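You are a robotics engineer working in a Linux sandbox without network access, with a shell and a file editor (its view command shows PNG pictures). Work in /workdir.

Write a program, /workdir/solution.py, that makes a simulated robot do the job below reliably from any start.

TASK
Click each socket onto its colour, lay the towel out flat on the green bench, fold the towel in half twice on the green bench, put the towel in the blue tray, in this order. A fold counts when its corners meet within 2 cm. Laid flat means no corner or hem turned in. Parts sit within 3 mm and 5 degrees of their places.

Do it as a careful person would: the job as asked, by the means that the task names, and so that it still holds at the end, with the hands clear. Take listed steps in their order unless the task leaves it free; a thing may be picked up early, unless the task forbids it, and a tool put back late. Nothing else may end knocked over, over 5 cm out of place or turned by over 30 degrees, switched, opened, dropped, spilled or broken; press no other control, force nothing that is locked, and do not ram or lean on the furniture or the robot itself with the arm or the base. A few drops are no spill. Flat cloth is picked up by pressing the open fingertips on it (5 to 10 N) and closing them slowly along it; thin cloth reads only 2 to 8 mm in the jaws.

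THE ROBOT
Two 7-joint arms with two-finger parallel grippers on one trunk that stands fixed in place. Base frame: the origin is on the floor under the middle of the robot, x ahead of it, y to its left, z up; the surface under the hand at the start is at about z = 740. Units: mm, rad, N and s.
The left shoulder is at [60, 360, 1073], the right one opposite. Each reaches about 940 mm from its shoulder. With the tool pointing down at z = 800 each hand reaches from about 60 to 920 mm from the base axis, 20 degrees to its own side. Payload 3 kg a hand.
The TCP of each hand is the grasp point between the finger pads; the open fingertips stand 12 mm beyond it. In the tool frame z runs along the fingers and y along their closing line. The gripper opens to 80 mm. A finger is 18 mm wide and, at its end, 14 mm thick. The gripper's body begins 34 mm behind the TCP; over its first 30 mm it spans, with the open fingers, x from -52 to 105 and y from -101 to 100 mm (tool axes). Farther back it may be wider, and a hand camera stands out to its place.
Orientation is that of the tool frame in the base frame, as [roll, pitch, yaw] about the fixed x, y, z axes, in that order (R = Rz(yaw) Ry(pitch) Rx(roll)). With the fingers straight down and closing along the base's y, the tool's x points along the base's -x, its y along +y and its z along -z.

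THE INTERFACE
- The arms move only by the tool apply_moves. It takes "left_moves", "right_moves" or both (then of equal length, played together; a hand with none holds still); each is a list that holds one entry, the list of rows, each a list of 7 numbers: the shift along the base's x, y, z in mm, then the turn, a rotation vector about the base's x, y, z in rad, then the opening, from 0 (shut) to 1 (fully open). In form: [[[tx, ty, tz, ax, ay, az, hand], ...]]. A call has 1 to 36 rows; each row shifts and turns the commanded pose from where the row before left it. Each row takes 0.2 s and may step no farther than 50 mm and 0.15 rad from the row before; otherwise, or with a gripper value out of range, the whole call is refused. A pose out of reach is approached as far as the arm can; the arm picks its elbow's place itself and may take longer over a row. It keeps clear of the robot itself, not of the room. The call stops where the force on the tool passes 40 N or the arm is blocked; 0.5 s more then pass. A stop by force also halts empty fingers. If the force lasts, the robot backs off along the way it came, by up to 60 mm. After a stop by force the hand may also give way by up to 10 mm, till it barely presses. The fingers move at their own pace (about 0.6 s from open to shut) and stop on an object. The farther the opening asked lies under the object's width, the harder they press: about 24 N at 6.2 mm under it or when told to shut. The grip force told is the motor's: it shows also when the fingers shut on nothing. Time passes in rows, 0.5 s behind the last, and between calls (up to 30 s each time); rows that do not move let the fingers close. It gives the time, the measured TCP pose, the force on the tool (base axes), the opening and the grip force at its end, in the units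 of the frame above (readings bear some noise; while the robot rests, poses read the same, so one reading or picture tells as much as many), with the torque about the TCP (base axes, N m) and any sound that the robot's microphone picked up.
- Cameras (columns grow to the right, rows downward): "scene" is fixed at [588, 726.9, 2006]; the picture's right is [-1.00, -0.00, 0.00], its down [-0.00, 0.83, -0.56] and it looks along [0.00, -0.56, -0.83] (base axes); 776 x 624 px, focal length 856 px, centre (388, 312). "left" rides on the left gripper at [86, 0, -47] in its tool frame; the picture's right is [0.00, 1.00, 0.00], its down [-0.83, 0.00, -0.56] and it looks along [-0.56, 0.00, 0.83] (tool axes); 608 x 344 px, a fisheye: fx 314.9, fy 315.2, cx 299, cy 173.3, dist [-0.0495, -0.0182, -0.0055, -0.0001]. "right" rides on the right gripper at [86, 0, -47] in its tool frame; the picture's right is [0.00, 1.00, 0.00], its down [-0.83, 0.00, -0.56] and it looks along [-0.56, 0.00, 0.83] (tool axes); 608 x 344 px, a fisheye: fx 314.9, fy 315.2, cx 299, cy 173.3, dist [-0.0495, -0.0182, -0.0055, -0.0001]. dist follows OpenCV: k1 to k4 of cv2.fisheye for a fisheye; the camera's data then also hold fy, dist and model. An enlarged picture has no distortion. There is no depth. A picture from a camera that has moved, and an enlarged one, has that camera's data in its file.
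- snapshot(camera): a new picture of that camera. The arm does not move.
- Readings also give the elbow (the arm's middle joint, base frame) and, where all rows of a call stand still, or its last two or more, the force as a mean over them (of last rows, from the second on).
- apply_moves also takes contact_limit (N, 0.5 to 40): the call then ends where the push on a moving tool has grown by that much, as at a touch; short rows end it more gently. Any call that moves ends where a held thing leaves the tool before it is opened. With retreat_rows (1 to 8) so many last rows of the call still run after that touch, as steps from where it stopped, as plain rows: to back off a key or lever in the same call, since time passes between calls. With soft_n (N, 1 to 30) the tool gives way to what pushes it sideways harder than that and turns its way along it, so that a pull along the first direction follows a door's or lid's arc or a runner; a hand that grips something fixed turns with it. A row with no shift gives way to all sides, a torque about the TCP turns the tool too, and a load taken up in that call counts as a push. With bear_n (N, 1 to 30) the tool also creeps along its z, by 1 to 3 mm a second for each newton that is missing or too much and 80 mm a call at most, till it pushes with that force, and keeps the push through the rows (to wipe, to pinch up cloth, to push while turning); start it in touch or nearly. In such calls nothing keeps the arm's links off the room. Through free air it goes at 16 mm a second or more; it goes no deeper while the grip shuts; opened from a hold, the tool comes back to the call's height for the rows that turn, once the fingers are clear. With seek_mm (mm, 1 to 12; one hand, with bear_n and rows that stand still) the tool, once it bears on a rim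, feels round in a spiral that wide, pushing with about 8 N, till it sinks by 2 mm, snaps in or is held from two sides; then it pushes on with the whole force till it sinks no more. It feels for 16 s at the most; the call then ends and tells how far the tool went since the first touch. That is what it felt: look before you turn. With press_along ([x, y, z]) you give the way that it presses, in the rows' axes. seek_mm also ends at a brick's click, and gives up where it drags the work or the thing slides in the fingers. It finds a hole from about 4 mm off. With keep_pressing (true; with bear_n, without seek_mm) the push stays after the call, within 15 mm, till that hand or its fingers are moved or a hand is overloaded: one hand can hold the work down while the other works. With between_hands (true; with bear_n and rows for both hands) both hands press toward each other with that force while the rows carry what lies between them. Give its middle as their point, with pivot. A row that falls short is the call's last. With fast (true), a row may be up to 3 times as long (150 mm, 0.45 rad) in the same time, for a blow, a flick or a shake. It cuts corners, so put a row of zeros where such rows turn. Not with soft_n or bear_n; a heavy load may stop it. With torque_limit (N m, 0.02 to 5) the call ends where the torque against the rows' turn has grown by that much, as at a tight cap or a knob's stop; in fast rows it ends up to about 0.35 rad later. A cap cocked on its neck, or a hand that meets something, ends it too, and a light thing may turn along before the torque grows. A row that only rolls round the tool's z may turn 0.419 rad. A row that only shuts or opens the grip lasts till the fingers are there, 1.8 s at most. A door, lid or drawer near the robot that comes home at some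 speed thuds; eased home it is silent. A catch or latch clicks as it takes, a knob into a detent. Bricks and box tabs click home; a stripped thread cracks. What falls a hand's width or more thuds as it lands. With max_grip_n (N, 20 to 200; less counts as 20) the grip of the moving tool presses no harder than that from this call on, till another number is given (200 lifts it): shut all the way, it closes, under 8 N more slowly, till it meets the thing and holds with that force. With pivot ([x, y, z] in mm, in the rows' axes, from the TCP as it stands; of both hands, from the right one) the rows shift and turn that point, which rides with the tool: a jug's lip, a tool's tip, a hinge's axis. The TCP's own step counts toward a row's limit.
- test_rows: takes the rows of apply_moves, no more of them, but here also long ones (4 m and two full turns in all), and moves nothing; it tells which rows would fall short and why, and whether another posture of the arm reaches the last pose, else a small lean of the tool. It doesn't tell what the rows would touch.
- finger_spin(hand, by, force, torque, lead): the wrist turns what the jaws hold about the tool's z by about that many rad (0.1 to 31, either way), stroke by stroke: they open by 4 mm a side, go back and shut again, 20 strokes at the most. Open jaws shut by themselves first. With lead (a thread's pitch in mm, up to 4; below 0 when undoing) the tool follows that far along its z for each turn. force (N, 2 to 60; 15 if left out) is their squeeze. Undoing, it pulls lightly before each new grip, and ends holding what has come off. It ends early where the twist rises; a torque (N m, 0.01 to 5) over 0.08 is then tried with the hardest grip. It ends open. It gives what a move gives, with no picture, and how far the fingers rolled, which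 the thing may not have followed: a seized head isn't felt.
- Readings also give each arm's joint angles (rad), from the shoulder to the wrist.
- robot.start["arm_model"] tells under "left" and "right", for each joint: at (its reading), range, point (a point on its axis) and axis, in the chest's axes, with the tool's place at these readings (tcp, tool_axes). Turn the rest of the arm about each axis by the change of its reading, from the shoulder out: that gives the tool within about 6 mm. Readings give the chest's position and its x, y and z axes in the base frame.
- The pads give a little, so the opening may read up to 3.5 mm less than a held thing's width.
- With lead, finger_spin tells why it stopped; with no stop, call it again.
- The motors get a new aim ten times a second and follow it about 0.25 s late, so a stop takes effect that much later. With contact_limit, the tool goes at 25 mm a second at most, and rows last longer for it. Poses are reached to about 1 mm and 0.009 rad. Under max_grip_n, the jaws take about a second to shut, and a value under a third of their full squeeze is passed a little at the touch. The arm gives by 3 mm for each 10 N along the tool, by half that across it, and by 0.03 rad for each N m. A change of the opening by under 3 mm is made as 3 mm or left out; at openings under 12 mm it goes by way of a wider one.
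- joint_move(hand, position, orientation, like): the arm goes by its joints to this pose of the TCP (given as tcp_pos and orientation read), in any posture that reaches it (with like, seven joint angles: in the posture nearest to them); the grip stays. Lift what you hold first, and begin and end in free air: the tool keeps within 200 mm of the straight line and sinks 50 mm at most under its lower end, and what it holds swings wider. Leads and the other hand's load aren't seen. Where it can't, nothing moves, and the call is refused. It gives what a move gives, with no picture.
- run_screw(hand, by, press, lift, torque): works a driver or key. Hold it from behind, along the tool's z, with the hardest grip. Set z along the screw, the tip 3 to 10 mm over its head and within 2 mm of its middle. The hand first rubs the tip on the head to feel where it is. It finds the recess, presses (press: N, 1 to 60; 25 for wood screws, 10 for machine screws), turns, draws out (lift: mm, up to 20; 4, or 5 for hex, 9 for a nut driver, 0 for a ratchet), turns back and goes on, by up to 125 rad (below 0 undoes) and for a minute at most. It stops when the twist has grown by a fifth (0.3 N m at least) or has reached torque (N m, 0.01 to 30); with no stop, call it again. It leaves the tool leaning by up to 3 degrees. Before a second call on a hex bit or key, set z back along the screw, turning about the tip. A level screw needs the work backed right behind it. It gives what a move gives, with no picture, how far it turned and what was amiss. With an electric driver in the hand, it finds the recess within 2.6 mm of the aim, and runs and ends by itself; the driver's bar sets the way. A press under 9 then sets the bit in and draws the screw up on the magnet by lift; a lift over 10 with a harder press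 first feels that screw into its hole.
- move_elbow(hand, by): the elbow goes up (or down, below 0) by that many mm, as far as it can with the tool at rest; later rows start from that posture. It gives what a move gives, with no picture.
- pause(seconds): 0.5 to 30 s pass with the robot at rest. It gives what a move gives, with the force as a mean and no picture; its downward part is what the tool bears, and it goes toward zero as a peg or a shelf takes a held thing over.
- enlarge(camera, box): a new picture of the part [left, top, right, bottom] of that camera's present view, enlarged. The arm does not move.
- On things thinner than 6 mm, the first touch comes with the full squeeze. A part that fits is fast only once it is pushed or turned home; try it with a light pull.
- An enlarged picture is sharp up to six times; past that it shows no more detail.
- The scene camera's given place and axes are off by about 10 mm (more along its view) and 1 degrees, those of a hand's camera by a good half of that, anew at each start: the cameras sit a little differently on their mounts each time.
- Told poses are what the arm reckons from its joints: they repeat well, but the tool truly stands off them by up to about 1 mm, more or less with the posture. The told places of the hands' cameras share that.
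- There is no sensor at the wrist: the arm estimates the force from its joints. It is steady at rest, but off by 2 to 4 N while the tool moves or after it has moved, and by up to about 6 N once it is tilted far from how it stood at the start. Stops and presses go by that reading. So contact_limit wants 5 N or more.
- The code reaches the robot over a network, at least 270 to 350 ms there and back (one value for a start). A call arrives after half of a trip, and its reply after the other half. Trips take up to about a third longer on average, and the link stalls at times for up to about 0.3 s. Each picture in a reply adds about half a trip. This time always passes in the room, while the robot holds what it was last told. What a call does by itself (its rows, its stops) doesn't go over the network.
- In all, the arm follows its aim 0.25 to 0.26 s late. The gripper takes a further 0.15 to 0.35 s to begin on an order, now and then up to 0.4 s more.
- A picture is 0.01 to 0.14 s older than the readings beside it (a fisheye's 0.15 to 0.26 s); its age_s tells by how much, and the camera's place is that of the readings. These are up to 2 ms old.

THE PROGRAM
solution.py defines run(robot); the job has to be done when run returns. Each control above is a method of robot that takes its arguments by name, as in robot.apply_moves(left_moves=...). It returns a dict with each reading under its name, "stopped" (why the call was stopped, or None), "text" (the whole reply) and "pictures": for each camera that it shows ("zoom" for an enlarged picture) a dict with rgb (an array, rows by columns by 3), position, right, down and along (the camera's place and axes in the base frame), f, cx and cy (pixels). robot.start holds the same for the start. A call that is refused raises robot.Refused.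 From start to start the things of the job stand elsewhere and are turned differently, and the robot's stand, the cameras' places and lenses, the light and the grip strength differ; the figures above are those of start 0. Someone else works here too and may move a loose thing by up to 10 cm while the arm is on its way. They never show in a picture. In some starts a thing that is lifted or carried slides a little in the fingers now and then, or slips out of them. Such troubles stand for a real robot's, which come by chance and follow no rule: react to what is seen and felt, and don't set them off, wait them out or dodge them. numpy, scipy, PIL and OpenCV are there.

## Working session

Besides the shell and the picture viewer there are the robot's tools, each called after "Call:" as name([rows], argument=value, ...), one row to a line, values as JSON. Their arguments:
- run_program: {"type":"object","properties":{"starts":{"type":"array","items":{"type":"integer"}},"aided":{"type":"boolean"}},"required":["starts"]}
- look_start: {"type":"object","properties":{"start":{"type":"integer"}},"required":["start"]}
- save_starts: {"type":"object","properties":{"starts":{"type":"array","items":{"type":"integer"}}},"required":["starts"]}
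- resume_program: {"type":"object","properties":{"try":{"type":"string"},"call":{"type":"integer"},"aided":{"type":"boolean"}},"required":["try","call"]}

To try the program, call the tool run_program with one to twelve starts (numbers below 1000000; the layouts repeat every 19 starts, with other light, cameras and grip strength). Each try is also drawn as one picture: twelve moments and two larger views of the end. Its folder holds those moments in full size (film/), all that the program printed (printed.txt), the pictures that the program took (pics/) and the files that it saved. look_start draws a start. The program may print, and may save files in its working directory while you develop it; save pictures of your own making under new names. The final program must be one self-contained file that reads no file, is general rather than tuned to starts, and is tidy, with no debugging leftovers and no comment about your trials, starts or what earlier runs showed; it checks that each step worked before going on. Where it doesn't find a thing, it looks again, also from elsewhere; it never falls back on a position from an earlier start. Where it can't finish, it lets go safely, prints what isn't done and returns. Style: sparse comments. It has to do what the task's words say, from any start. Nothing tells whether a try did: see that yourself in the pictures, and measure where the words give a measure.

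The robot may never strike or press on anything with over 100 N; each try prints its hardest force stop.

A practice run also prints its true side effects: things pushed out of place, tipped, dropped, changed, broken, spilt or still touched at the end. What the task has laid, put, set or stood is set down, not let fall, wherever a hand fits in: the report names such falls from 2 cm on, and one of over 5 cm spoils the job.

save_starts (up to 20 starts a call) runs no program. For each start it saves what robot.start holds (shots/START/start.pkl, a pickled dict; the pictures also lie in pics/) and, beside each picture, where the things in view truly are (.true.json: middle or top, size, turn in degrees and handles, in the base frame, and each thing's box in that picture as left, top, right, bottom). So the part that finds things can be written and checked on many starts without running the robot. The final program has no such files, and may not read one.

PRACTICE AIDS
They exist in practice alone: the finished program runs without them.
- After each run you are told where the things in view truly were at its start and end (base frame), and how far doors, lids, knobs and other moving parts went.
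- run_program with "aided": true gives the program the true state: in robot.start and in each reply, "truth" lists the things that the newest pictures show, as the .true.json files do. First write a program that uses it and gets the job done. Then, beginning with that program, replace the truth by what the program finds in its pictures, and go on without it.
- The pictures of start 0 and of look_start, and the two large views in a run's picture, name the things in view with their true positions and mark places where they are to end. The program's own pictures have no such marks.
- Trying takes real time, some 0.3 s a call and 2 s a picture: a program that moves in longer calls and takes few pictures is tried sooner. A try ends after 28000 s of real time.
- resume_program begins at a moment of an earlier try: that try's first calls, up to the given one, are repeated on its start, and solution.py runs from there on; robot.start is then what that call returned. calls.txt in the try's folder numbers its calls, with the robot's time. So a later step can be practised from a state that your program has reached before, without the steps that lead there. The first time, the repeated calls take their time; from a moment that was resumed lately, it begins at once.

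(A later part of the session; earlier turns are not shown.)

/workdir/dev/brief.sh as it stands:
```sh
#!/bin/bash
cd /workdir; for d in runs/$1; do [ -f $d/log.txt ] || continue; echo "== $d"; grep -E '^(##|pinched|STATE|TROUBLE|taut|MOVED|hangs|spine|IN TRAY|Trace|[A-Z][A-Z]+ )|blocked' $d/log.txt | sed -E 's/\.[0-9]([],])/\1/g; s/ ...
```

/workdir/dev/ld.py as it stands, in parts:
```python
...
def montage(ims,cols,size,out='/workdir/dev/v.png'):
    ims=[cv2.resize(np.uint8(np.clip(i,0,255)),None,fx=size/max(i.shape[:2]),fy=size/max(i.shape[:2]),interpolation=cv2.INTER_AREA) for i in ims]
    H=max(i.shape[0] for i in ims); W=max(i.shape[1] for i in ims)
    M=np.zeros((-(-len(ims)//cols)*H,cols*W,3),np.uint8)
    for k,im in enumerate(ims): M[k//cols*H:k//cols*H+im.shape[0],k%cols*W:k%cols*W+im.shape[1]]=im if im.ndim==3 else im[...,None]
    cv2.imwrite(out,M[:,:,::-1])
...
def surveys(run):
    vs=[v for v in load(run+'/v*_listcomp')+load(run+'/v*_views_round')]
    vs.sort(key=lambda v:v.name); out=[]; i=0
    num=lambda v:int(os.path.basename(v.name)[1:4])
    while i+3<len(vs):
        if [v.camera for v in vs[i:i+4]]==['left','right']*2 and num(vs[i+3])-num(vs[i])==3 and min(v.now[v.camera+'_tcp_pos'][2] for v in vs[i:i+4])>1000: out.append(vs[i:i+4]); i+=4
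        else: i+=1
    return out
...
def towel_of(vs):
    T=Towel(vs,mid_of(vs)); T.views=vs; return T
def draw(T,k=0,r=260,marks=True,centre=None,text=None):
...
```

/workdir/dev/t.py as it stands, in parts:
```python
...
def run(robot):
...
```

Call:
run_program(starts=[2,21,40,59,78,97,116,135,154,173,192,211], aided=true)

```text
start 2: the program ran to its end; ended at 1018 s after 395 calls; force stops 1, the hardest at 40 N; side effects: towel tray was pushed out of place; picture: runs/044_start2/film.png
truly, at the start (base frame, mm): socket rail middle [572.0, 67.0, 762.0], turned -97.0 degrees; banded socket middle [508.0, 159.0, 768.0], turned -169.0 degrees; banded socket middle [552.0, 249.0, 768.0], turned 40.0 degrees; banded socket middle [368.0, 245.0, 768.0], turned -154.0 degrees; banded socket middle [513.0, 227.0, 768.0], turned 58.0 degrees; banded socket middle [471.0, 163.0, 768.0], turned -65.0 degrees; banded socket middle [306.0, 188.0, 768.0], turned -114.0 degrees; banded socket middle [423.0, 287.0, 753.0], turned -1.0 degrees; banded socket middle [363.0, 138.0, 768.0], turned 154.0 degrees; towel middle [466.0, -168.0, 760.0], its own corners [[490.0, -194.0, 741.0], [544.0, -95.0, 750.0], [424.0, -86.0, 741.0], [405.0, -312.0, 769.0]], 28% lying open; green bench top [670.0, -160.0, 740.0], turned -90.0 degrees; towel tray top [447.0, -415.0, 744.0], turned -91.0 degrees; socket board middle [469.0, 167.0, 746.0], turned -91.0 degrees; blue tray middle [447.0, -415.0, 755.0], turned -91.0 degrees
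truly, at the end (base frame, mm): socket rail middle [572.0, 67.0, 762.0], turned -97.0 degrees; banded socket middle [508.0, 159.0, 768.0], turned -169.0 degrees; banded socket middle [552.0, 249.0, 768.0], turned 40.0 degrees; banded socket middle [368.0, 245.0, 768.0], turned -154.0 degrees; banded socket middle [513.0, 227.0, 768.0], turned 58.0 degrees; banded socket middle [471.0, 163.0, 768.0], turned -65.0 degrees; banded socket middle [306.0, 188.0, 768.0], turned -114.0 degrees; banded socket middle [423.0, 287.0, 753.0], turned -1.0 degrees; banded socket middle [363.0, 138.0, 768.0], turned 154.0 degrees; towel middle [582.0, -215.0, 746.0], its own corners [[732.0, -413.0, 754.0], [782.0, -83.0, 764.0], [429.0, -2.0, 741.0], [378.0, -374.0, 741.0]], 93% lying open; green bench top [670.0, -160.0, 740.0], turned -90.0 degrees; towel tray top [652.0, -410.0, 744.0], turned 171.0 degrees; blue tray middle [652.0, -410.0, 755.0], turned 171.0 degrees; orange t-shirt middle [967.0, -533.0, 786.0], its own corners (two of the hem, then the upper outer ends) [[868.0, -490.0, 742.0], [900.0, -509.0, 741.0], [870.0, -573.0, 770.0], [870.0, -559.0, 744.0]], the middle of its top edge [1025.0, -555.0, 819.0], 12% lying open; socket board middle [469.0, 167.0, 746.0], turned -91.0 degrees
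:
  File "solution.py", line 2034, in run
    try: _run(_Spy(robot))
         ~~~~^^^^^^^^^^^^^
  File "solution.py", line 1991, in run
    if not (T.is_oblong(0,374,374,16,16)): T=job.lay_flat()
                                             ~~~~~~~~~~~~^^
  File "solution.py", line 1617, in lay_flat
    raise Trouble("the towel would not lie flat")
<run_path>.Trouble: the towel would not lie flat

start 21: the program ran to its end; ended at 993 s after 395 calls; force stops 0; side effects: towel tray was pushed out of place; picture: runs/044_start21/film.png
truly, at the start (base frame, mm): socket rail middle [572.0, 67.0, 762.0], turned -97.0 degrees; banded socket middle [508.0, 159.0, 768.0], turned -169.0 degrees; banded socket middle [552.0, 249.0, 768.0], turned 40.0 degrees; banded socket middle [368.0, 245.0, 768.0], turned -154.0 degrees; banded socket middle [513.0, 227.0, 768.0], turned 58.0 degrees; banded socket middle [471.0, 163.0, 768.0], turned -65.0 degrees; banded socket middle [306.0, 188.0, 768.0], turned -114.0 degrees; banded socket middle [423.0, 287.0, 753.0], turned -1.0 degrees; banded socket middle [363.0, 138.0, 768.0], turned 154.0 degrees; towel middle [466.0, -168.0, 760.0], its own corners [[490.0, -194.0, 741.0], [544.0, -95.0, 750.0], [424.0, -86.0, 741.0], [405.0, -312.0, 769.0]], 28% lying open; green bench top [670.0, -160.0, 740.0], turned -90.0 degrees; towel tray top [447.0, -415.0, 744.0], turned -91.0 degrees; socket board middle [469.0, 167.0, 746.0], turned -91.0 degrees; blue tray middle [447.0, -415.0, 755.0], turned -91.0 degrees
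truly, at the end (base frame, mm): socket rail middle [572.0, 67.0, 762.0], turned -97.0 degrees; banded socket middle [508.0, 159.0, 768.0], turned -169.0 degrees; banded socket middle [552.0, 249.0, 768.0], turned 40.0 degrees; banded socket middle [368.0, 245.0, 768.0], turned -154.0 degrees; banded socket middle [513.0, 227.0, 768.0], turned 58.0 degrees; banded socket middle [471.0, 163.0, 768.0], turned -65.0 degrees; banded socket middle [306.0, 188.0, 768.0], turned -114.0 degrees; banded socket middle [423.0, 287.0, 753.0], turned -1.0 degrees; banded socket middle [363.0, 138.0, 768.0], turned 154.0 degrees; towel middle [585.0, -219.0, 742.0], its own corners [[741.0, -431.0, 741.0], [385.0, -360.0, 749.0], [431.0, -2.0, 741.0], [790.0, -91.0, 756.0]], 98% lying open; green bench top [670.0, -160.0, 740.0], turned -90.0 degrees; towel tray top [560.0, -621.0, 744.0], turned -90.0 degrees; orange t-shirt middle [967.0, -533.0, 786.0], its own corners (two of the hem, then the upper outer ends) [[868.0, -490.0, 742.0], [900.0, -509.0, 741.0], [870.0, -573.0, 770.0], [870.0, -559.0, 744.0]], the middle of its top edge [1025.0, -555.0, 819.0], 12% lying open; blue tray middle [560.0, -621.0, 755.0], turned -90.0 degrees; socket board middle [469.0, 167.0, 746.0], turned -91.0 degrees
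:
  File "solution.py", line 2034, in run
    try: _run(_Spy(robot))
         ~~~~^^^^^^^^^^^^^
  File "solution.py", line 1991, in run
    if not (T.is_oblong(0,374,374,16,16)): T=job.lay_flat()
                                             ~~~~~~~~~~~~^^
  File "solution.py", line 1617, in lay_flat
    raise Trouble("the towel would not lie flat")
<run_path>.Trouble: the towel would not lie flat

start 40: the program ran to its end; ended at 974 s after 397 calls; force stops 1, the hardest at 40 N; side effects: towel tray was pushed out of place; picture: runs/044_start40/film.png
truly, at the start (base frame, mm): socket rail middle [572.0, 67.0, 762.0], turned -97.0 degrees; banded socket middle [508.0, 159.0, 768.0], turned -169.0 degrees; banded socket middle [552.0, 249.0, 768.0], turned 40.0 degrees; banded socket middle [368.0, 245.0, 768.0], turned -154.0 degrees; banded socket middle [513.0, 227.0, 768.0], turned 58.0 degrees; banded socket middle [471.0, 163.0, 768.0], turned -65.0 degrees; banded socket middle [306.0, 188.0, 768.0], turned -114.0 degrees; banded socket middle [423.0, 287.0, 753.0], turned -1.0 degrees; banded socket middle [363.0, 138.0, 768.0], turned 154.0 degrees; towel middle [466.0, -168.0, 760.0], its own corners [[490.0, -194.0, 741.0], [544.0, -95.0, 750.0], [424.0, -86.0, 741.0], [405.0, -312.0, 769.0]], 28% lying open; green bench top [670.0, -160.0, 740.0], turned -90.0 degrees; towel tray top [447.0, -415.0, 744.0], turned -91.0 degrees; socket board middle [469.0, 167.0, 746.0], turned -91.0 degrees; blue tray middle [447.0, -415.0, 755.0], turned -91.0 degrees
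truly, at the end (base frame, mm): socket rail middle [572.0, 67.0, 762.0], turned -97.0 degrees; banded socket middle [508.0, 159.0, 768.0], turned -169.0 degrees; banded socket middle [552.0, 249.0, 768.0], turned 40.0 degrees; banded socket middle [368.0, 245.0, 768.0], turned -154.0 degrees; banded socket middle [513.0, 227.0, 768.0], turned 58.0 degrees; banded socket middle [471.0, 163.0, 768.0], turned -65.0 degrees; banded socket middle [306.0, 188.0, 768.0], turned -114.0 degrees; banded socket middle [423.0, 287.0, 753.0], turned -1.0 degrees; banded socket middle [363.0, 138.0, 768.0], turned 154.0 degrees; towel middle [586.0, -228.0, 742.0], its own corners [[415.0, -31.0, 746.0], [782.0, -63.0, 759.0], [745.0, -372.0, 757.0], [391.0, -405.0, 741.0]], 93% lying open; green bench top [670.0, -160.0, 740.0], turned -90.0 degrees; towel tray top [747.0, -505.0, 744.0], turned -79.0 degrees; blue tray middle [747.0, -505.0, 755.0], turned -79.0 degrees; orange t-shirt middle [972.0, -535.0, 785.0], its own corners (two of the hem, then the upper outer ends) [[879.0, -493.0, 743.0], [903.0, -509.0, 741.0], [902.0, -594.0, 767.0], [892.0, -562.0, 743.0]], the middle of its top edge [1034.0, -555.0, 815.0], 12% lying open; socket board middle [469.0, 167.0, 746.0], turned -91.0 degrees
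:
  File "solution.py", line 2034, in run
    try: _run(_Spy(robot))
         ~~~~^^^^^^^^^^^^^
  File "solution.py", line 1991, in run
    if not (T.is_oblong(0,374,374,16,16)): T=job.lay_flat()
                                             ~~~~~~~~~~~~^^
  File "solution.py", line 1617, in lay_flat
    raise Trouble("the towel would not lie flat")
<run_path>.Trouble: the towel would not lie flat

start 59: the program ran to its end; ended at 136 s after 72 calls; force stops 0; side effects: none; picture: runs/044_start59/film.png
truly, at the start (base frame, mm): socket rail middle [572.0, 67.0, 762.0], turned -97.0 degrees; banded socket middle [508.0, 159.0, 768.0], turned -169.0 degrees; banded socket middle [552.0, 249.0, 768.0], turned 40.0 degrees; banded socket middle [368.0, 245.0, 768.0], turned -154.0 degrees; banded socket middle [513.0, 227.0, 768.0], turned 58.0 degrees; banded socket middle [471.0, 163.0, 768.0], turned -65.0 degrees; banded socket middle [306.0, 188.0, 768.0], turned -114.0 degrees; banded socket middle [423.0, 287.0, 753.0], turned -1.0 degrees; banded socket middle [363.0, 138.0, 768.0], turned 154.0 degrees; towel middle [466.0, -168.0, 760.0], its own corners [[490.0, -194.0, 741.0], [544.0, -95.0, 750.0], [424.0, -86.0, 741.0], [405.0, -312.0, 769.0]], 28% lying open; green bench top [670.0, -160.0, 740.0], turned -90.0 degrees; towel tray top [447.0, -415.0, 744.0], turned -91.0 degrees; socket board middle [469.0, 167.0, 746.0], turned -91.0 degrees; blue tray middle [447.0, -415.0, 755.0], turned -91.0 degrees
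truly, at the end (base frame, mm): socket rail middle [496.0, 2.0, 751.0], turned -104.0 degrees; banded socket middle [508.0, 159.0, 768.0], turned -169.0 degrees; banded socket middle [552.0, 249.0, 768.0], turned 40.0 degrees; banded socket middle [368.0, 245.0, 768.0], turned -154.0 degrees; banded socket middle [513.0, 227.0, 768.0], turned 58.0 degrees; banded socket middle [471.0, 163.0, 768.0], turned -65.0 degrees; banded socket middle [306.0, 188.0, 768.0], turned -114.0 degrees; banded socket middle [423.0, 287.0, 753.0], turned -1.0 degrees; banded socket middle [363.0, 138.0, 768.0], turned 154.0 degrees; towel middle [466.0, -168.0, 760.0], its own corners [[490.0, -194.0, 741.0], [544.0, -95.0, 750.0], [424.0, -86.0, 741.0], [405.0, -312.0, 769.0]], 28% lying open; green bench top [670.0, -160.0, 740.0], turned -90.0 degrees; towel tray top [447.0, -415.0, 744.0], turned -91.0 degrees; blue tray middle [447.0, -415.0, 755.0], turned -91.0 degrees
1982, in run
    job=X(arms,sj.rail,sj.board); job.make_room()
                                  ~~~~~~~~~~~~~^^
  File "solution.py", line 1451, in make_room
    self.tray.slide(shift, -place.angle)
    ~~~~~~~~~~~~~~~^^^^^^^^^^^^^^^^^^^^^
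  File "solution.py", line 1355, in slide
    raise Trouble("the tray could not be slid into place")
<run_path>.Trouble: the tray could not be slid into place

start 78: the program ran to its end; ended at 841 s after 347 calls; force stops 2, the hardest at 40 N; side effects: towel tray was pushed out of place; picture: runs/044_start78/film.png
truly, at the start (base frame, mm): socket rail middle [572.0, 67.0, 762.0], turned -97.0 degrees; banded socket middle [508.0, 159.0, 768.0], turned -169.0 degrees; banded socket middle [552.0, 249.0, 768.0], turned 40.0 degrees; banded socket middle [368.0, 245.0, 768.0], turned -154.0 degrees; banded socket middle [513.0, 227.0, 768.0], turned 58.0 degrees; banded socket middle [471.0, 163.0, 768.0], turned -65.0 degrees; banded socket middle [306.0, 188.0, 768.0], turned -114.0 degrees; banded socket middle [423.0, 287.0, 753.0], turned -1.0 degrees; banded socket middle [363.0, 138.0, 768.0], turned 154.0 degrees; towel middle [466.0, -168.0, 760.0], its own corners [[490.0, -194.0, 741.0], [544.0, -95.0, 750.0], [424.0, -86.0, 741.0], [405.0, -312.0, 769.0]], 28% lying open; green bench top [670.0, -160.0, 740.0], turned -90.0 degrees; towel tray top [447.0, -415.0, 744.0], turned -91.0 degrees; socket board middle [469.0, 167.0, 746.0], turned -91.0 degrees; blue tray middle [447.0, -415.0, 755.0], turned -91.0 degrees
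truly, at the end (base frame, mm): socket rail middle [572.0, 67.0, 762.0], turned -97.0 degrees; banded socket middle [508.0, 159.0, 768.0], turned -169.0 degrees; banded socket middle [552.0, 249.0, 768.0], turned 40.0 degrees; banded socket middle [368.0, 245.0, 768.0], turned -154.0 degrees; banded socket middle [513.0, 227.0, 768.0], turned 58.0 degrees; banded socket middle [471.0, 163.0, 768.0], turned -65.0 degrees; banded socket middle [306.0, 188.0, 768.0], turned -114.0 degrees; banded socket middle [423.0, 287.0, 753.0], turned -1.0 degrees; banded socket middle [363.0, 138.0, 768.0], turned 154.0 degrees; towel middle [468.0, -211.0, 750.0], its own corners [[472.0, -113.0, 752.0], [521.0, -79.0, 757.0], [491.0, -87.0, 741.0], [418.0, -201.0, 741.0]], 31% lying open; green bench top [670.0, -160.0, 740.0], turned -90.0 degrees; towel tray top [561.0, -617.0, 744.0], turned -90.0 degrees; blue tray middle [561.0, -617.0, 755.0], turned -90.0 degrees

start 97: the program ran to its end; ended at 314 s after 138 calls; force stops 0; side effects: towel tray was pushed out of place; picture: runs/044_start97/film.png
truly, at the start (base frame, mm): socket rail middle [572.0, 67.0, 762.0], turned -97.0 degrees; banded socket middle [508.0, 159.0, 768.0], turned -169.0 degrees; banded socket middle [552.0, 249.0, 768.0], turned 40.0 degrees; banded socket middle [368.0, 245.0, 768.0], turned -154.0 degrees; banded socket middle [513.0, 227.0, 768.0], turned 58.0 degrees; banded socket middle [471.0, 163.0, 768.0], turned -65.0 degrees; banded socket middle [306.0, 188.0, 768.0], turned -114.0 degrees; banded socket middle [423.0, 287.0, 753.0], turned -1.0 degrees; banded socket middle [363.0, 138.0, 768.0], turned 154.0 degrees; towel middle [466.0, -168.0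, 760.0], its own corners [[490.0, -194.0, 741.0], [544.0, -95.0, 750.0], [424.0, -86.0, 741.0], [405.0, -312.0, 769.0]], 28% lying open; green bench top [670.0, -160.0, 740.0], turned -90.0 degrees; towel tray top [447.0, -415.0, 744.0], turned -91.0 degrees; socket board middle [469.0, 167.0, 746.0], turned -91.0 degrees; blue tray middle [447.0, -415.0, 755.0], turned -91.0 degrees
truly, at the end (base frame, mm): socket rail middle [572.0, 67.0, 762.0], turned -97.0 degrees; banded socket middle [508.0, 159.0, 768.0], turned -169.0 degrees; banded socket middle [552.0, 249.0, 768.0], turned 40.0 degrees; banded socket middle [368.0, 245.0, 768.0], turned -154.0 degrees; banded socket middle [513.0, 227.0, 768.0], turned 58.0 degrees; banded socket middle [471.0, 163.0, 768.0], turned -65.0 degrees; banded socket middle [306.0, 188.0, 768.0], turned -114.0 degrees; banded socket middle [423.0, 287.0, 753.0], turned -1.0 degrees; banded socket middle [363.0, 138.0, 768.0], turned 154.0 degrees; towel middle [486.0, -205.0, 747.0], its own corners [[458.0, -112.0, 741.0], [416.0, -102.0, 763.0], [517.0, -71.0, 741.0], [545.0, -93.0, 744.0]], 30% lying open; green bench top [670.0, -160.0, 740.0], turned -90.0 degrees; towel tray top [559.0, -619.0, 744.0], turned -90.0 degrees; socket board middle [469.0, 167.0, 746.0], turned -91.0 degrees

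start 116: the program ran to its end; ended at 714 s after 287 calls; force stops 0; side effects: towel tray was pushed out of place; picture: runs/044_start116/film.png
truly, at the start (base frame, mm): socket rail middle [572.0, 67.0, 762.0], turned -97.0 degrees; banded socket middle [508.0, 159.0, 768.0], turned -169.0 degrees; banded socket middle [552.0, 249.0, 768.0], turned 40.0 degrees; banded socket middle [368.0, 245.0, 768.0], turned -154.0 degrees; banded socket middle [513.0, 227.0, 768.0], turned 58.0 degrees; banded socket middle [471.0, 163.0, 768.0], turned -65.0 degrees; banded socket middle [306.0, 188.0, 768.0], turned -114.0 degrees; banded socket middle [423.0, 287.0, 753.0], turned -1.0 degrees; banded socket middle [363.0, 138.0, 768.0], turned 154.0 degrees; towel middle [466.0, -168.0, 760.0], its own corners [[490.0, -194.0, 741.0], [544.0, -95.0, 750.0], [424.0, -86.0, 741.0], [405.0, -312.0, 769.0]], 28% lying open; green bench top [670.0, -160.0, 740.0], turned -90.0 degrees; towel tray top [447.0, -415.0, 744.0], turned -91.0 degrees; socket board middle [469.0, 167.0, 746.0], turned -91.0 degrees; blue tray middle [447.0, -415.0, 755.0], turned -91.0 degrees
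truly, at the end (base frame, mm): socket rail middle [572.0, 67.0, 762.0], turned -97.0 degrees; banded socket middle [508.0, 159.0, 768.0], turned -169.0 degrees; banded socket middle [552.0, 249.0, 768.0], turned 40.0 degrees; banded socket middle [368.0, 245.0, 768.0], turned -154.0 degrees; banded socket middle [513.0, 227.0, 768.0], turned 58.0 degrees; banded socket middle [471.0, 163.0, 768.0], turned -65.0 degrees; banded socket middle [306.0, 188.0, 768.0], turned -114.0 degrees; banded socket middle [423.0, 287.0, 753.0], turned -1.0 degrees; banded socket middle [363.0, 138.0, 768.0], turned 154.0 degrees; towel middle [483.0, -202.0, 750.0], its own corners [[437.0, -89.0, 741.0], [465.0, -170.0, 741.0], [555.0, -90.0, 741.0], [502.0, -73.0, 741.0]], 30% lying open; green bench top [670.0, -160.0, 740.0], turned -90.0 degrees; towel tray top [559.0, -616.0, 744.0], turned -91.0 degrees; socket board middle [469.0, 167.0, 746.0], turned -91.0 degrees; blue tray middle [559.0, -616.0, 755.0], turned -91.0 degrees

start 135: the program ran to its end; ended at 449 s after 194 calls; force stops 2, the hardest at 40 N; side effects: towel tray was pushed out of place; picture: runs/044_start135/film.png
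truly, at the start (base frame, mm): socket rail middle [572.0, 67.0, 762.0], turned -97.0 degrees; banded socket middle [508.0, 159.0, 768.0], turned -169.0 degrees; banded socket middle [552.0, 249.0, 768.0], turned 40.0 degrees; banded socket middle [368.0, 245.0, 768.0], turned -154.0 degrees; banded socket middle [513.0, 227.0, 768.0], turned 58.0 degrees; banded socket middle [471.0, 163.0, 768.0], turned -65.0 degrees; banded socket middle [306.0, 188.0, 768.0], turned -114.0 degrees; banded socket middle [423.0, 287.0, 753.0], turned -1.0 degrees; banded socket middle [363.0, 138.0, 768.0], turned 154.0 degrees; towel middle [466.0, -168.0, 760.0], its own corners [[490.0, -194.0, 741.0], [544.0, -95.0, 750.0], [424.0, -86.0, 741.0], [405.0, -312.0, 769.0]], 28% lying open; green bench top [670.0, -160.0, 740.0], turned -90.0 degrees; towel tray top [447.0, -415.0, 744.0], turned -91.0 degrees; socket board middle [469.0, 167.0, 746.0], turned -91.0 degrees; blue tray middle [447.0, -415.0, 755.0], turned -91.0 degrees
truly, at the end (base frame, mm): socket rail middle [572.0, 67.0, 762.0], turned -97.0 degrees; banded socket middle [508.0, 159.0, 768.0], turned -169.0 degrees; banded socket middle [552.0, 249.0, 768.0], turned 40.0 degrees; banded socket middle [368.0, 245.0, 768.0], turned -154.0 degrees; banded socket middle [513.0, 227.0, 768.0], turned 58.0 degrees; banded socket middle [471.0, 163.0, 768.0], turned -65.0 degrees; banded socket middle [306.0, 188.0, 768.0], turned -114.0 degrees; banded socket middle [423.0, 287.0, 753.0], turned -1.0 degrees; banded socket middle [363.0, 138.0, 768.0], turned 154.0 degrees; towel middle [503.0, -205.0, 744.0], its own corners [[530.0, -93.0, 741.0], [518.0, -75.0, 744.0], [511.0, -79.0, 741.0], [508.0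, -105.0, 741.0]], 27% lying open; green bench top [670.0, -160.0, 740.0], turned -90.0 degrees; towel tray top [559.0, -620.0, 744.0], turned -90.0 degrees; socket board middle [469.0, 167.0, 746.0], turned -91.0 degrees

start 154: the program ran to its end; ended at 408 s after 174 calls; force stops 0; side effects: towel tray was pushed out of place; picture: runs/044_start154/film.png
truly, at the start (base frame, mm): socket rail middle [572.0, 67.0, 762.0], turned -97.0 degrees; banded socket middle [508.0, 158.0, 768.0], turned -169.0 degrees; banded socket middle [553.0, 248.0, 768.0], turned 40.0 degrees; banded socket middle [368.0, 245.0, 768.0], turned -154.0 degrees; banded socket middle [513.0, 226.0, 768.0], turned 58.0 degrees; banded socket middle [472.0, 163.0, 768.0], turned -65.0 degrees; banded socket middle [306.0, 188.0, 768.0], turned -114.0 degrees; banded socket middle [423.0, 286.0, 753.0], turned -1.0 degrees; banded socket middle [363.0, 138.0, 768.0], turned 154.0 degrees; towel middle [466.0, -168.0, 760.0], its own corners [[490.0, -194.0, 741.0], [544.0, -96.0, 750.0], [424.0, -86.0, 741.0], [405.0, -312.0, 769.0]], 28% lying open; green bench top [670.0, -160.0, 740.0], turned -90.0 degrees; towel tray top [447.0, -416.0, 744.0], turned -91.0 degrees; socket board middle [469.0, 166.0, 746.0], turned -91.0 degrees; blue tray middle [447.0, -416.0, 755.0], turned -91.0 degrees
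truly, at the end (base frame, mm): socket rail middle [572.0, 67.0, 762.0], turned -97.0 degrees; banded socket middle [508.0, 158.0, 768.0], turned -169.0 degrees; banded socket middle [553.0, 248.0, 768.0], turned 40.0 degrees; banded socket middle [368.0, 245.0, 768.0], turned -154.0 degrees; banded socket middle [513.0, 226.0, 768.0], turned 58.0 degrees; banded socket middle [472.0, 163.0, 768.0], turned -65.0 degrees; banded socket middle [306.0, 188.0, 768.0], turned -114.0 degrees; banded socket middle [423.0, 286.0, 753.0], turned -1.0 degrees; banded socket middle [363.0, 138.0, 768.0], turned 154.0 degrees; towel middle [484.0, -203.0, 747.0], its own corners [[453.0, -98.0, 771.0], [511.0, -74.0, 741.0], [540.0, -88.0, 742.0], [460.0, -168.0, 741.0]], 30% lying open; green bench top [670.0, -160.0, 740.0], turned -90.0 degrees; towel tray top [559.0, -621.0, 744.0], turned -90.0 degrees; socket board middle [469.0, 166.0, 746.0], turned -91.0 degrees

start 173: the program ran to its end; ended at 513 s after 219 calls; force stops 0; side effects: towel tray was pushed out of place; picture: runs/044_start173/film.png
truly, at the start (base frame, mm): socket rail middle [572.0, 67.0, 762.0], turned -97.0 degrees; banded socket middle [508.0, 158.0, 768.0], turned -169.0 degrees; banded socket middle [553.0, 248.0, 768.0], turned 40.0 degrees; banded socket middle [368.0, 245.0, 768.0], turned -154.0 degrees; banded socket middle [513.0, 226.0, 768.0], turned 58.0 degrees; banded socket middle [472.0, 163.0, 768.0], turned -65.0 degrees; banded socket middle [306.0, 188.0, 768.0], turned -114.0 degrees; banded socket middle [423.0, 286.0, 753.0], turned -1.0 degrees; banded socket middle [363.0, 138.0, 768.0], turned 154.0 degrees; towel middle [466.0,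 -168.0, 760.0], its own corners [[490.0, -194.0, 741.0], [544.0, -96.0, 750.0], [424.0, -86.0, 741.0], [405.0, -312.0, 769.0]], 28% lying open; green bench top [670.0, -160.0, 740.0], turned -90.0 degrees; towel tray top [447.0, -416.0, 744.0], turned -91.0 degrees; socket board middle [469.0, 166.0, 746.0], turned -91.0 degrees; blue tray middle [447.0, -416.0, 755.0], turned -91.0 degrees
truly, at the end (base frame, mm): socket rail middle [572.0, 67.0, 762.0], turned -97.0 degrees; banded socket middle [508.0, 158.0, 768.0], turned -169.0 degrees; banded socket middle [553.0, 248.0, 768.0], turned 40.0 degrees; banded socket middle [368.0, 245.0, 768.0], turned -154.0 degrees; banded socket middle [513.0, 226.0, 768.0], turned 58.0 degrees; banded socket middle [472.0, 163.0, 768.0], turned -65.0 degrees; banded socket middle [306.0, 188.0, 768.0], turned -114.0 degrees; banded socket middle [423.0, 286.0, 753.0], turned -1.0 degrees; banded socket middle [363.0, 138.0, 768.0], turned 154.0 degrees; towel middle [505.0, -204.0, 745.0], its own corners [[515.0, -82.0, 741.0], [537.0, -89.0, 741.0], [520.0, -74.0, 750.0], [515.0, -79.0, 742.0]], 27% lying open; green bench top [670.0, -160.0, 740.0], turned -90.0 degrees; towel tray top [559.0, -621.0, 744.0], turned -90.0 degrees; socket board middle [469.0, 166.0, 746.0], turned -91.0 degrees

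start 192: the program ran to its end; ended at 352 s after 143 calls; force stops 0; side effects: towel tray was pushed out of place; picture: runs/044_start192/film.png
truly, at the start (base frame, mm): socket rail middle [572.0, 67.0, 762.0], turned -97.0 degrees; banded socket middle [508.0, 159.0, 768.0], turned -169.0 degrees; banded socket middle [552.0, 249.0, 768.0], turned 40.0 degrees; banded socket middle [368.0, 245.0, 768.0], turned -154.0 degrees; banded socket middle [513.0, 227.0, 768.0], turned 58.0 degrees; banded socket middle [471.0, 163.0, 768.0], turned -65.0 degrees; banded socket middle [306.0, 188.0, 768.0], turned -114.0 degrees; banded socket middle [423.0, 287.0, 753.0], turned -1.0 degrees; banded socket middle [363.0, 138.0, 768.0], turned 154.0 degrees; towel middle [466.0, -168.0, 760.0], its own corners [[490.0, -194.0, 741.0], [544.0, -95.0, 750.0], [424.0, -86.0, 741.0], [405.0, -312.0, 769.0]], 28% lying open; green bench top [670.0, -160.0, 740.0], turned -90.0 degrees; towel tray top [447.0, -415.0, 744.0], turned -91.0 degrees; socket board middle [469.0, 167.0, 746.0], turned -91.0 degrees; blue tray middle [447.0, -415.0, 755.0], turned -91.0 degrees
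truly, at the end (base frame, mm): socket rail middle [572.0, 67.0, 762.0], turned -97.0 degrees; banded socket middle [508.0, 159.0, 768.0], turned -169.0 degrees; banded socket middle [552.0, 249.0, 768.0], turned 40.0 degrees; banded socket middle [368.0, 245.0, 768.0], turned -154.0 degrees; banded socket middle [513.0, 227.0, 768.0], turned 58.0 degrees; banded socket middle [471.0, 163.0, 768.0], turned -65.0 degrees; banded socket middle [306.0, 188.0, 768.0], turned -114.0 degrees; banded socket middle [423.0, 287.0, 753.0], turned -1.0 degrees; banded socket middle [363.0, 138.0, 768.0], turned 154.0 degrees; towel middle [505.0, -204.0, 744.0], its own corners [[515.0, -78.0, 742.0], [520.0, -80.0, 756.0], [529.0, -86.0, 741.0], [517.0, -80.0, 741.0]], 27% lying open; green bench top [670.0, -160.0, 740.0], turned -90.0 degrees; towel tray top [559.0, -618.0, 744.0], turned -90.0 degrees; socket board middle [469.0, 167.0, 746.0], turned -91.0 degrees; blue tray middle [559.0, -618.0, 755.0], turned -90.0 degrees

start 211: the program ran to its end; ended at 463 s after 193 calls; force stops 0; side effects: towel tray was pushed out of place; picture: runs/044_start211/film.png
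truly, at the start (base frame, mm): socket rail middle [572.0, 67.0, 762.0], turned -97.0 degrees; banded socket middle [508.0, 159.0, 768.0], turned -169.0 degrees; banded socket middle [552.0, 249.0, 768.0], turned 40.0 degrees; banded socket middle [368.0, 245.0, 768.0], turned -154.0 degrees; banded socket middle [513.0, 227.0, 768.0], turned 58.0 degrees; banded socket middle [471.0, 163.0, 768.0], turned -65.0 degrees; banded socket middle [306.0, 188.0, 768.0], turned -114.0 degrees; banded socket middle [423.0, 287.0, 753.0], turned -1.0 degrees; banded socket middle [363.0, 138.0, 768.0], turned 154.0 degrees; towel middle [466.0, -168.0, 760.0], its own corners [[490.0, -194.0, 741.0], [544.0, -95.0, 750.0], [424.0, -86.0, 741.0], [405.0, -312.0, 769.0]], 28% lying open; green bench top [670.0, -160.0, 740.0], turned -90.0 degrees; towel tray top [447.0, -415.0, 744.0], turned -91.0 degrees; socket board middle [469.0, 167.0, 746.0], turned -91.0 degrees; blue tray middle [447.0, -415.0, 755.0], turned -91.0 degrees
truly, at the end (base frame, mm): socket rail middle [572.0, 67.0, 762.0], turned -97.0 degrees; banded socket middle [508.0, 159.0, 768.0], turned -169.0 degrees; banded socket middle [552.0, 249.0, 768.0], turned 40.0 degrees; banded socket middle [368.0, 245.0, 768.0], turned -154.0 degrees; banded socket middle [513.0, 227.0, 768.0], turned 58.0 degrees; banded socket middle [471.0, 163.0, 768.0], turned -65.0 degrees; banded socket middle [306.0, 188.0, 768.0], turned -114.0 degrees; banded socket middle [423.0, 287.0, 753.0], turned -1.0 degrees; banded socket middle [363.0, 138.0, 768.0], turned 154.0 degrees; towel middle [483.0, -205.0, 748.0], its own corners [[509.0, -78.0, 741.0], [422.0, -91.0, 756.0], [455.0, -97.0, 741.0], [543.0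, -93.0, 745.0]], 31% lying open; green bench top [670.0, -160.0, 740.0], turned -90.0 degrees; towel tray top [560.0, -621.0, 744.0], turned -90.0 degrees; socket board middle [469.0, 167.0, 746.0], turned -91.0 degrees
```

```bash
cd /workdir; for s in 2 21 40 78 97 116 135 154 173 192 211; do echo "== $s $(grep VARIANT runs/044_start$s/log.txt)"; grep -E '^(## |STATE|TROUBLE|taut|pinched|hangs)' runs/044_start$s/log.txt | sed -E 's/\.[0-9]+([] ,)])/\1/g; s/, /,/g; s/(d \[[^]]*\]).*/\1/' | grep -E 'STATE|## (fold|by|drag|sweep)|TROU' | sed -E 's/STATE [0-9] open [0-9]/S/' | head -9 | cut -c1-70 | tr '\n' ';' ; echo; done
```

```text
== 2 VARIANT 0 {'L': 0, 'P': 0, 'D': 70}
S z [1,1,5,37] d [166,205,360,276,200,438];S z [1,1,1,4] d [376,375,356,373,525,522];S z [20,10,4,1] d [355,311,375,327,498,471];S z [20,10,4,1] d [355,311,375,327,498,471];S z [1,1,12,8] d [377,375,358,292,518,469];S z [5,13,1,1] d [342,374,376,363,511,517];S z [1,1,9,6] d [376,312,353,288,477,467];S z [32,20,1,1] d [342,368,373,305,477,503];S z [1,1,7,15] d [374,308,352,298,472,473];
== 21 VARIANT 1 {'L': 1, 'P': 1, 'D': 70}
S z [1,31,1,1] d [121,116,306,198,136,316];S z [1,22,4,1] d [338,327,353,306,51,421];S z [1,1,20,2] d [368,346,339,274,496,439];S z [1,1,20,2] d [368,346,339,274,496,439];## by one right [387,-131] 0 1:0;S z [8,18,3,3] d [278,302,86,50,130,299];S z [18,3,1,1] d [264,227,281,220,64,427];## by one right [754,-383] 0 1:14;S z [7,1,1,1] d [295,124,289,137,187,410];
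== 40 VARIANT 2 {'L': 2, 'P': 2, 'D': 70}
S z [1,1,4,38] d [168,178,356,273,197,430];S z [1,1,2,10] d [151,215,285,173,322,243];S z [3,2,5,5] d [201,352,350,363,493,388];S z [3,2,5,5] d [201,352,350,363,493,388];S z [1,1,1,2] d [372,375,342,256,526,409];S z [2,4,36,1] d [292,298,297,371,428,459];S z [1,1,1,2] d [375,371,347,249,526,406];S z [7,2,41,1] d [303,238,349,371,444,434];S z [1,1,1,26] d [373,372,336,291,523,438];
== 78 VARIANT 4 {'L': 4, 'P': 2, 'D': 70}
S z [1,1,5,37] d [163,167,357,275,187,429];S z [1,2,1,1] d [283,290,373,370,522,384];S z [1,9,1,15] d [132,155,365,339,27,214];S z [1,9,1,15] d [132,155,365,339,27,214];## by one right [307,-417] 0 2:5;S z [1,22,1,1] d [84,242,319,65,258,103];S z [1,2,14,8] d [369,371,350,235,507,418];S z [10,5,2,2] d [350,304,276,301,460,406];S z [1,1,2,12] d [300,373,318,350,471,479];
== 97 VARIANT 5 {'L': 5, 'P': 0, 'D': 70}
S z [1,10,1,2] d [109,119,263,169,126,277];S z [1,9,6,1] d [245,362,373,320,138,488];S z [1,2,1,28] d [372,376,358,360,528,507];## fold 1;S z [1,1,2,20] d [372,8,365,20,373,365];## fold 2 0 82.37;S z [1,23,1,4] d [48,107,35,89,71,130];
== 116 VARIANT 6 {'L': 0, 'P': 2, 'D': 70}
S z [1,1,5,41] d [170,203,357,272,208,435];S z [1,2,1,1] d [199,353,374,373,516,374];TROUBLE the towel slipped out of the fingers;S z [1,16,1,1] d [221,185,236,162,376,61];S z [1,16,1,1] d [221,185,236,162,376,61];## by one right [725,-198] 0 0:5;S z [2,20,5,21] d [304,120,69,352,417,68];S z [1,2,1,4] d [323,167,322,349,488,260];## by one right [448,-60] 0 2:4;
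== 135 VARIANT 7 {'L': 1, 'P': 3, 'D': 70}
S z [1,25,1,1] d [114,118,296,191,133,304];S z [1,19,7,1] d [357,354,330,346,18,423];S z [1,13,1,8] d [375,372,331,340,522,478];S z [1,13,1,8] d [375,372,331,340,522,478];## sweep right [747,-434] 23.34;TROUBLE a hand did not get through: out of reach;S z [1,13,1,8] d [375,372,331,340,522,478];## sweep right [746,-434] 22.40;TROUBLE a hand did not get through: out of reach;
== 154 VARIANT 8 {'L': 2, 'P': 0, 'D': 70}
S z [1,26,1,1] d [116,115,289,183,133,298];S z [1,1,7,1] d [112,292,363,306,192,381];S z [1,2,1,1] d [200,354,373,373,515,376];S z [1,2,1,1] d [200,354,373,373,515,376];S z [20,1,10,3] d [309,370,291,349,474,462];S z [1,1,1,1] d [375,367,374,370,523,528];## fold 1;S z [1,3,3,3] d [4,368,6,369,365,372];## fold 2 0 81.41;
== 173 VARIANT 9 {'L': 3, 'P': 1, 'D': 70}
S z [1,1,3,1] d [168,118,340,239,155,402];S z [1,1,6,3] d [374,313,363,299,486,472];TROUBLE the towel slipped out of the fingers;S z [16,23,3,1] d [339,147,186,289,474,61];S z [16,23,3,1] d [339,147,186,289,474,61];## drag right [690,-388] [80,0];S z [20,19,1,1] d [332,147,185,282,466,59];## by one right [345,-414] 0 2:3;S z [15,1,6,7] d [178,312,307,102,335,75];
== 192 VARIANT 10 {'L': 4, 'P': 3, 'D': 70}
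S z [1,18,1,1] d [106,117,278,178,129,283];S z [1,2,1,1] d [190,322,367,330,138,433];S z [1,10,1,3] d [374,359,370,375,518,526];## fold 1;S z [1,11,2,1] d [10,368,5,372,368,372];## fold 2 3 51.45;S z [2,16,1,1] d [15,18,13,3,16,15];
== 211 VARIANT 11 {'L': 5, 'P': 1, 'D': 70}
S z [1,1,5,39] d [164,157,339,247,185,402];S z [1,17,24,1] d [337,291,320,369,492,434];S z [1,9,1,13] d [363,220,302,320,480,362];S z [1,9,1,13] d [363,220,302,320,480,362];TROUBLE the towel slipped out of the fingers;S z [1,1,1,1] d [198,280,230,257,478,67];S z [9,3,1,6] d [272,303,277,342,500,69];S z [1,1,1,1] d [371,372,370,360,526,516];## fold 1;
```

```bash
cd /workdir && sed -n '38,75p' runs/044_start59/log.txt | cut -c1-230; for s in 2 40; do grep -E '^(tray|wall|bench)' runs/044_start$s/log.txt | head; done
```

```text
rail [526.2,34.9,758.4] [0.8,-13.6,55.6] 451 [2.0,-8.9,24.0,-0.0,2.1,-0.4] [-12.3,-34.6,-8.8,1.9,-2.4,1.9]
  #34 t=61 10  (l [664.3,-113.1,1098.3] (0 0 1) 79.90 0) (r [418.2,-431.0,1105.5] (0 0 0) 79.90 0)   | left hand out of reach, approached as far as the arm can: row 10 (row 10: the arm is stretched; short by 32.0 mm and 0.105 rad)
  #35 v017_views_round left
  #36 v018_views_round right
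  #37 t=66 12  (l [419.4,-124.6,1107.4] (1 0 2) 79.90 0) (r [677.9,-414.2,1106.9] (1 -1 1) 79.90 0)  
  #38 v019_views_round left
  #39 v020_views_round right
bench 352.00 -15.40
  #40 t=72 17  (l [400.6,560.4,1070.1] (0 -1 0) 79.90 0)  
  #41 t=75 15  (r [505.5,-553.2,1083.8] (0 -1 0) 79.90 0)  
  #42 v021_overlook right
tray [448.0,-475.4] -3.00 0.87
  #43 t=78 4  (r [433.4,-493.7,1084.3] (1 -1 1) 79.90 0)  
  #44 v022_overlook right
tray [448.0,-475.4] -3.00 0.85
  #45 t=82 12  (r [441.7,-603.5,795.5] (1 0 1) 25.50 0)  
  #46 t=84 7 {'contact_limit': 9} (r [441.8,-603.1,763.8] (0 -1 1) 25.50 0)  
  #47 t=86 3  (r [441.5,-603.1,763.8] (0 -1 1) 0.00 18)  
wall 0.00
  #48 t=88 1  (r [441.5,-603.1,763.8] (0 -1 1) 26.00 0)  
  #49 t=89 3  (r [440.7,-603.3,870.1] (0 -1 0) 26.00 0)  
  #50 t=92 11  (r [434.2,-493.5,1084.1] (0 0 0) 79.90 0)  
  #51 v023_overlook right
tray [448.0,-475.4] -3.00 0.85
  #52 t=96 12  (r [441.3,-603.8,794.4] (0 0 1) 25.80 0)  
  #53 t=99 7 {'contact_limit': 9} (r [441.5,-602.9,763.3] (0 0 0) 25.80 0)  
  #54 t=100 3  (r [441.5,-602.8,763.3] (0 0 0) 0.00 18)  
wall 0.00
  #55 t=102 1  (r [441.5,-602.8,763.3] (0 0 0) 26.00 0)  
  #56 t=103 3  (r [441.4,-602.8,869.8] (0 -1 1) 26.00 0)  
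  #57 t=106 11  (r [433.3,-494.0,1084.9] (0 -1 0) 79.90 0)  
  #58 v024_overlook right
tray [448.0,-475.4] -3.00 0.85
  #59 t=111 12  (r [440.5,-603.5,794.5] (0 0 1) 25.80 0)  
  #60 t=113 7 {'contact_limit': 9} (r [441.6,-602.4,762.6] (0 0 0) 25.80 0)  
  #61 t=115 3  (r [441.6,-602.3,762.7] (0 0 0) 0.00 18)  
wall 0.00
  #62 t=116 1  (r [442.1,-602.9,762.6] (0 0 0) 26.00 0)  
bench 258.00 23.80
tray [448.0,-415.2] -1.00 0.79
tray [448.0,-415.2] -1.00 0.73
wall 2.90
tray [560.0,-621.2] 0.00 0.76
bench 256.00 23.89
tray [448.0,-418.1] -1.00 0.89
tray [448.0,-415.1] -1.00 0.87
wall 2.90
tray [560.0,-621.1] 0.00 0.88
```

```bash
cd /workdir && python3 dev/sv.py '044_start2/,044_start40' 200 9 2>&1 | tail -1; cat > dev/sv.py <<'E'
exec(open('/workdir/dev/ld.py').read())
# sv.py run[,run..] [size] [cols] [radius]: all surveys of these runs
ims=[]; size=int(sys.argv[2]) if len(sys.argv)>2 else 250; cols=int(sys.argv[3]) if len(sys.argv)>3 else 6; R=int(sys.argv[4]) if len(sys.argv)>4 else 240
for pat in sys.argv[1].split(','):
  for d in sorted(glob.glob('/workdir/runs/'+pat)):
    r=os.path.basename(d)
    for vs in surveys(r)[1:]:
        T=towel_of(vs)
        if T.share>0.05: ims.append(draw(T,1,r=R,text='%s %s %.2f'%(r.split('start')[1],os.path.basename(vs[0].name)[:4],T.share)))
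montage(ims,cols,size)
E
python3 dev/sv.py '044_start2,044_start40' 225 8 290
```

```text
(no output)
```

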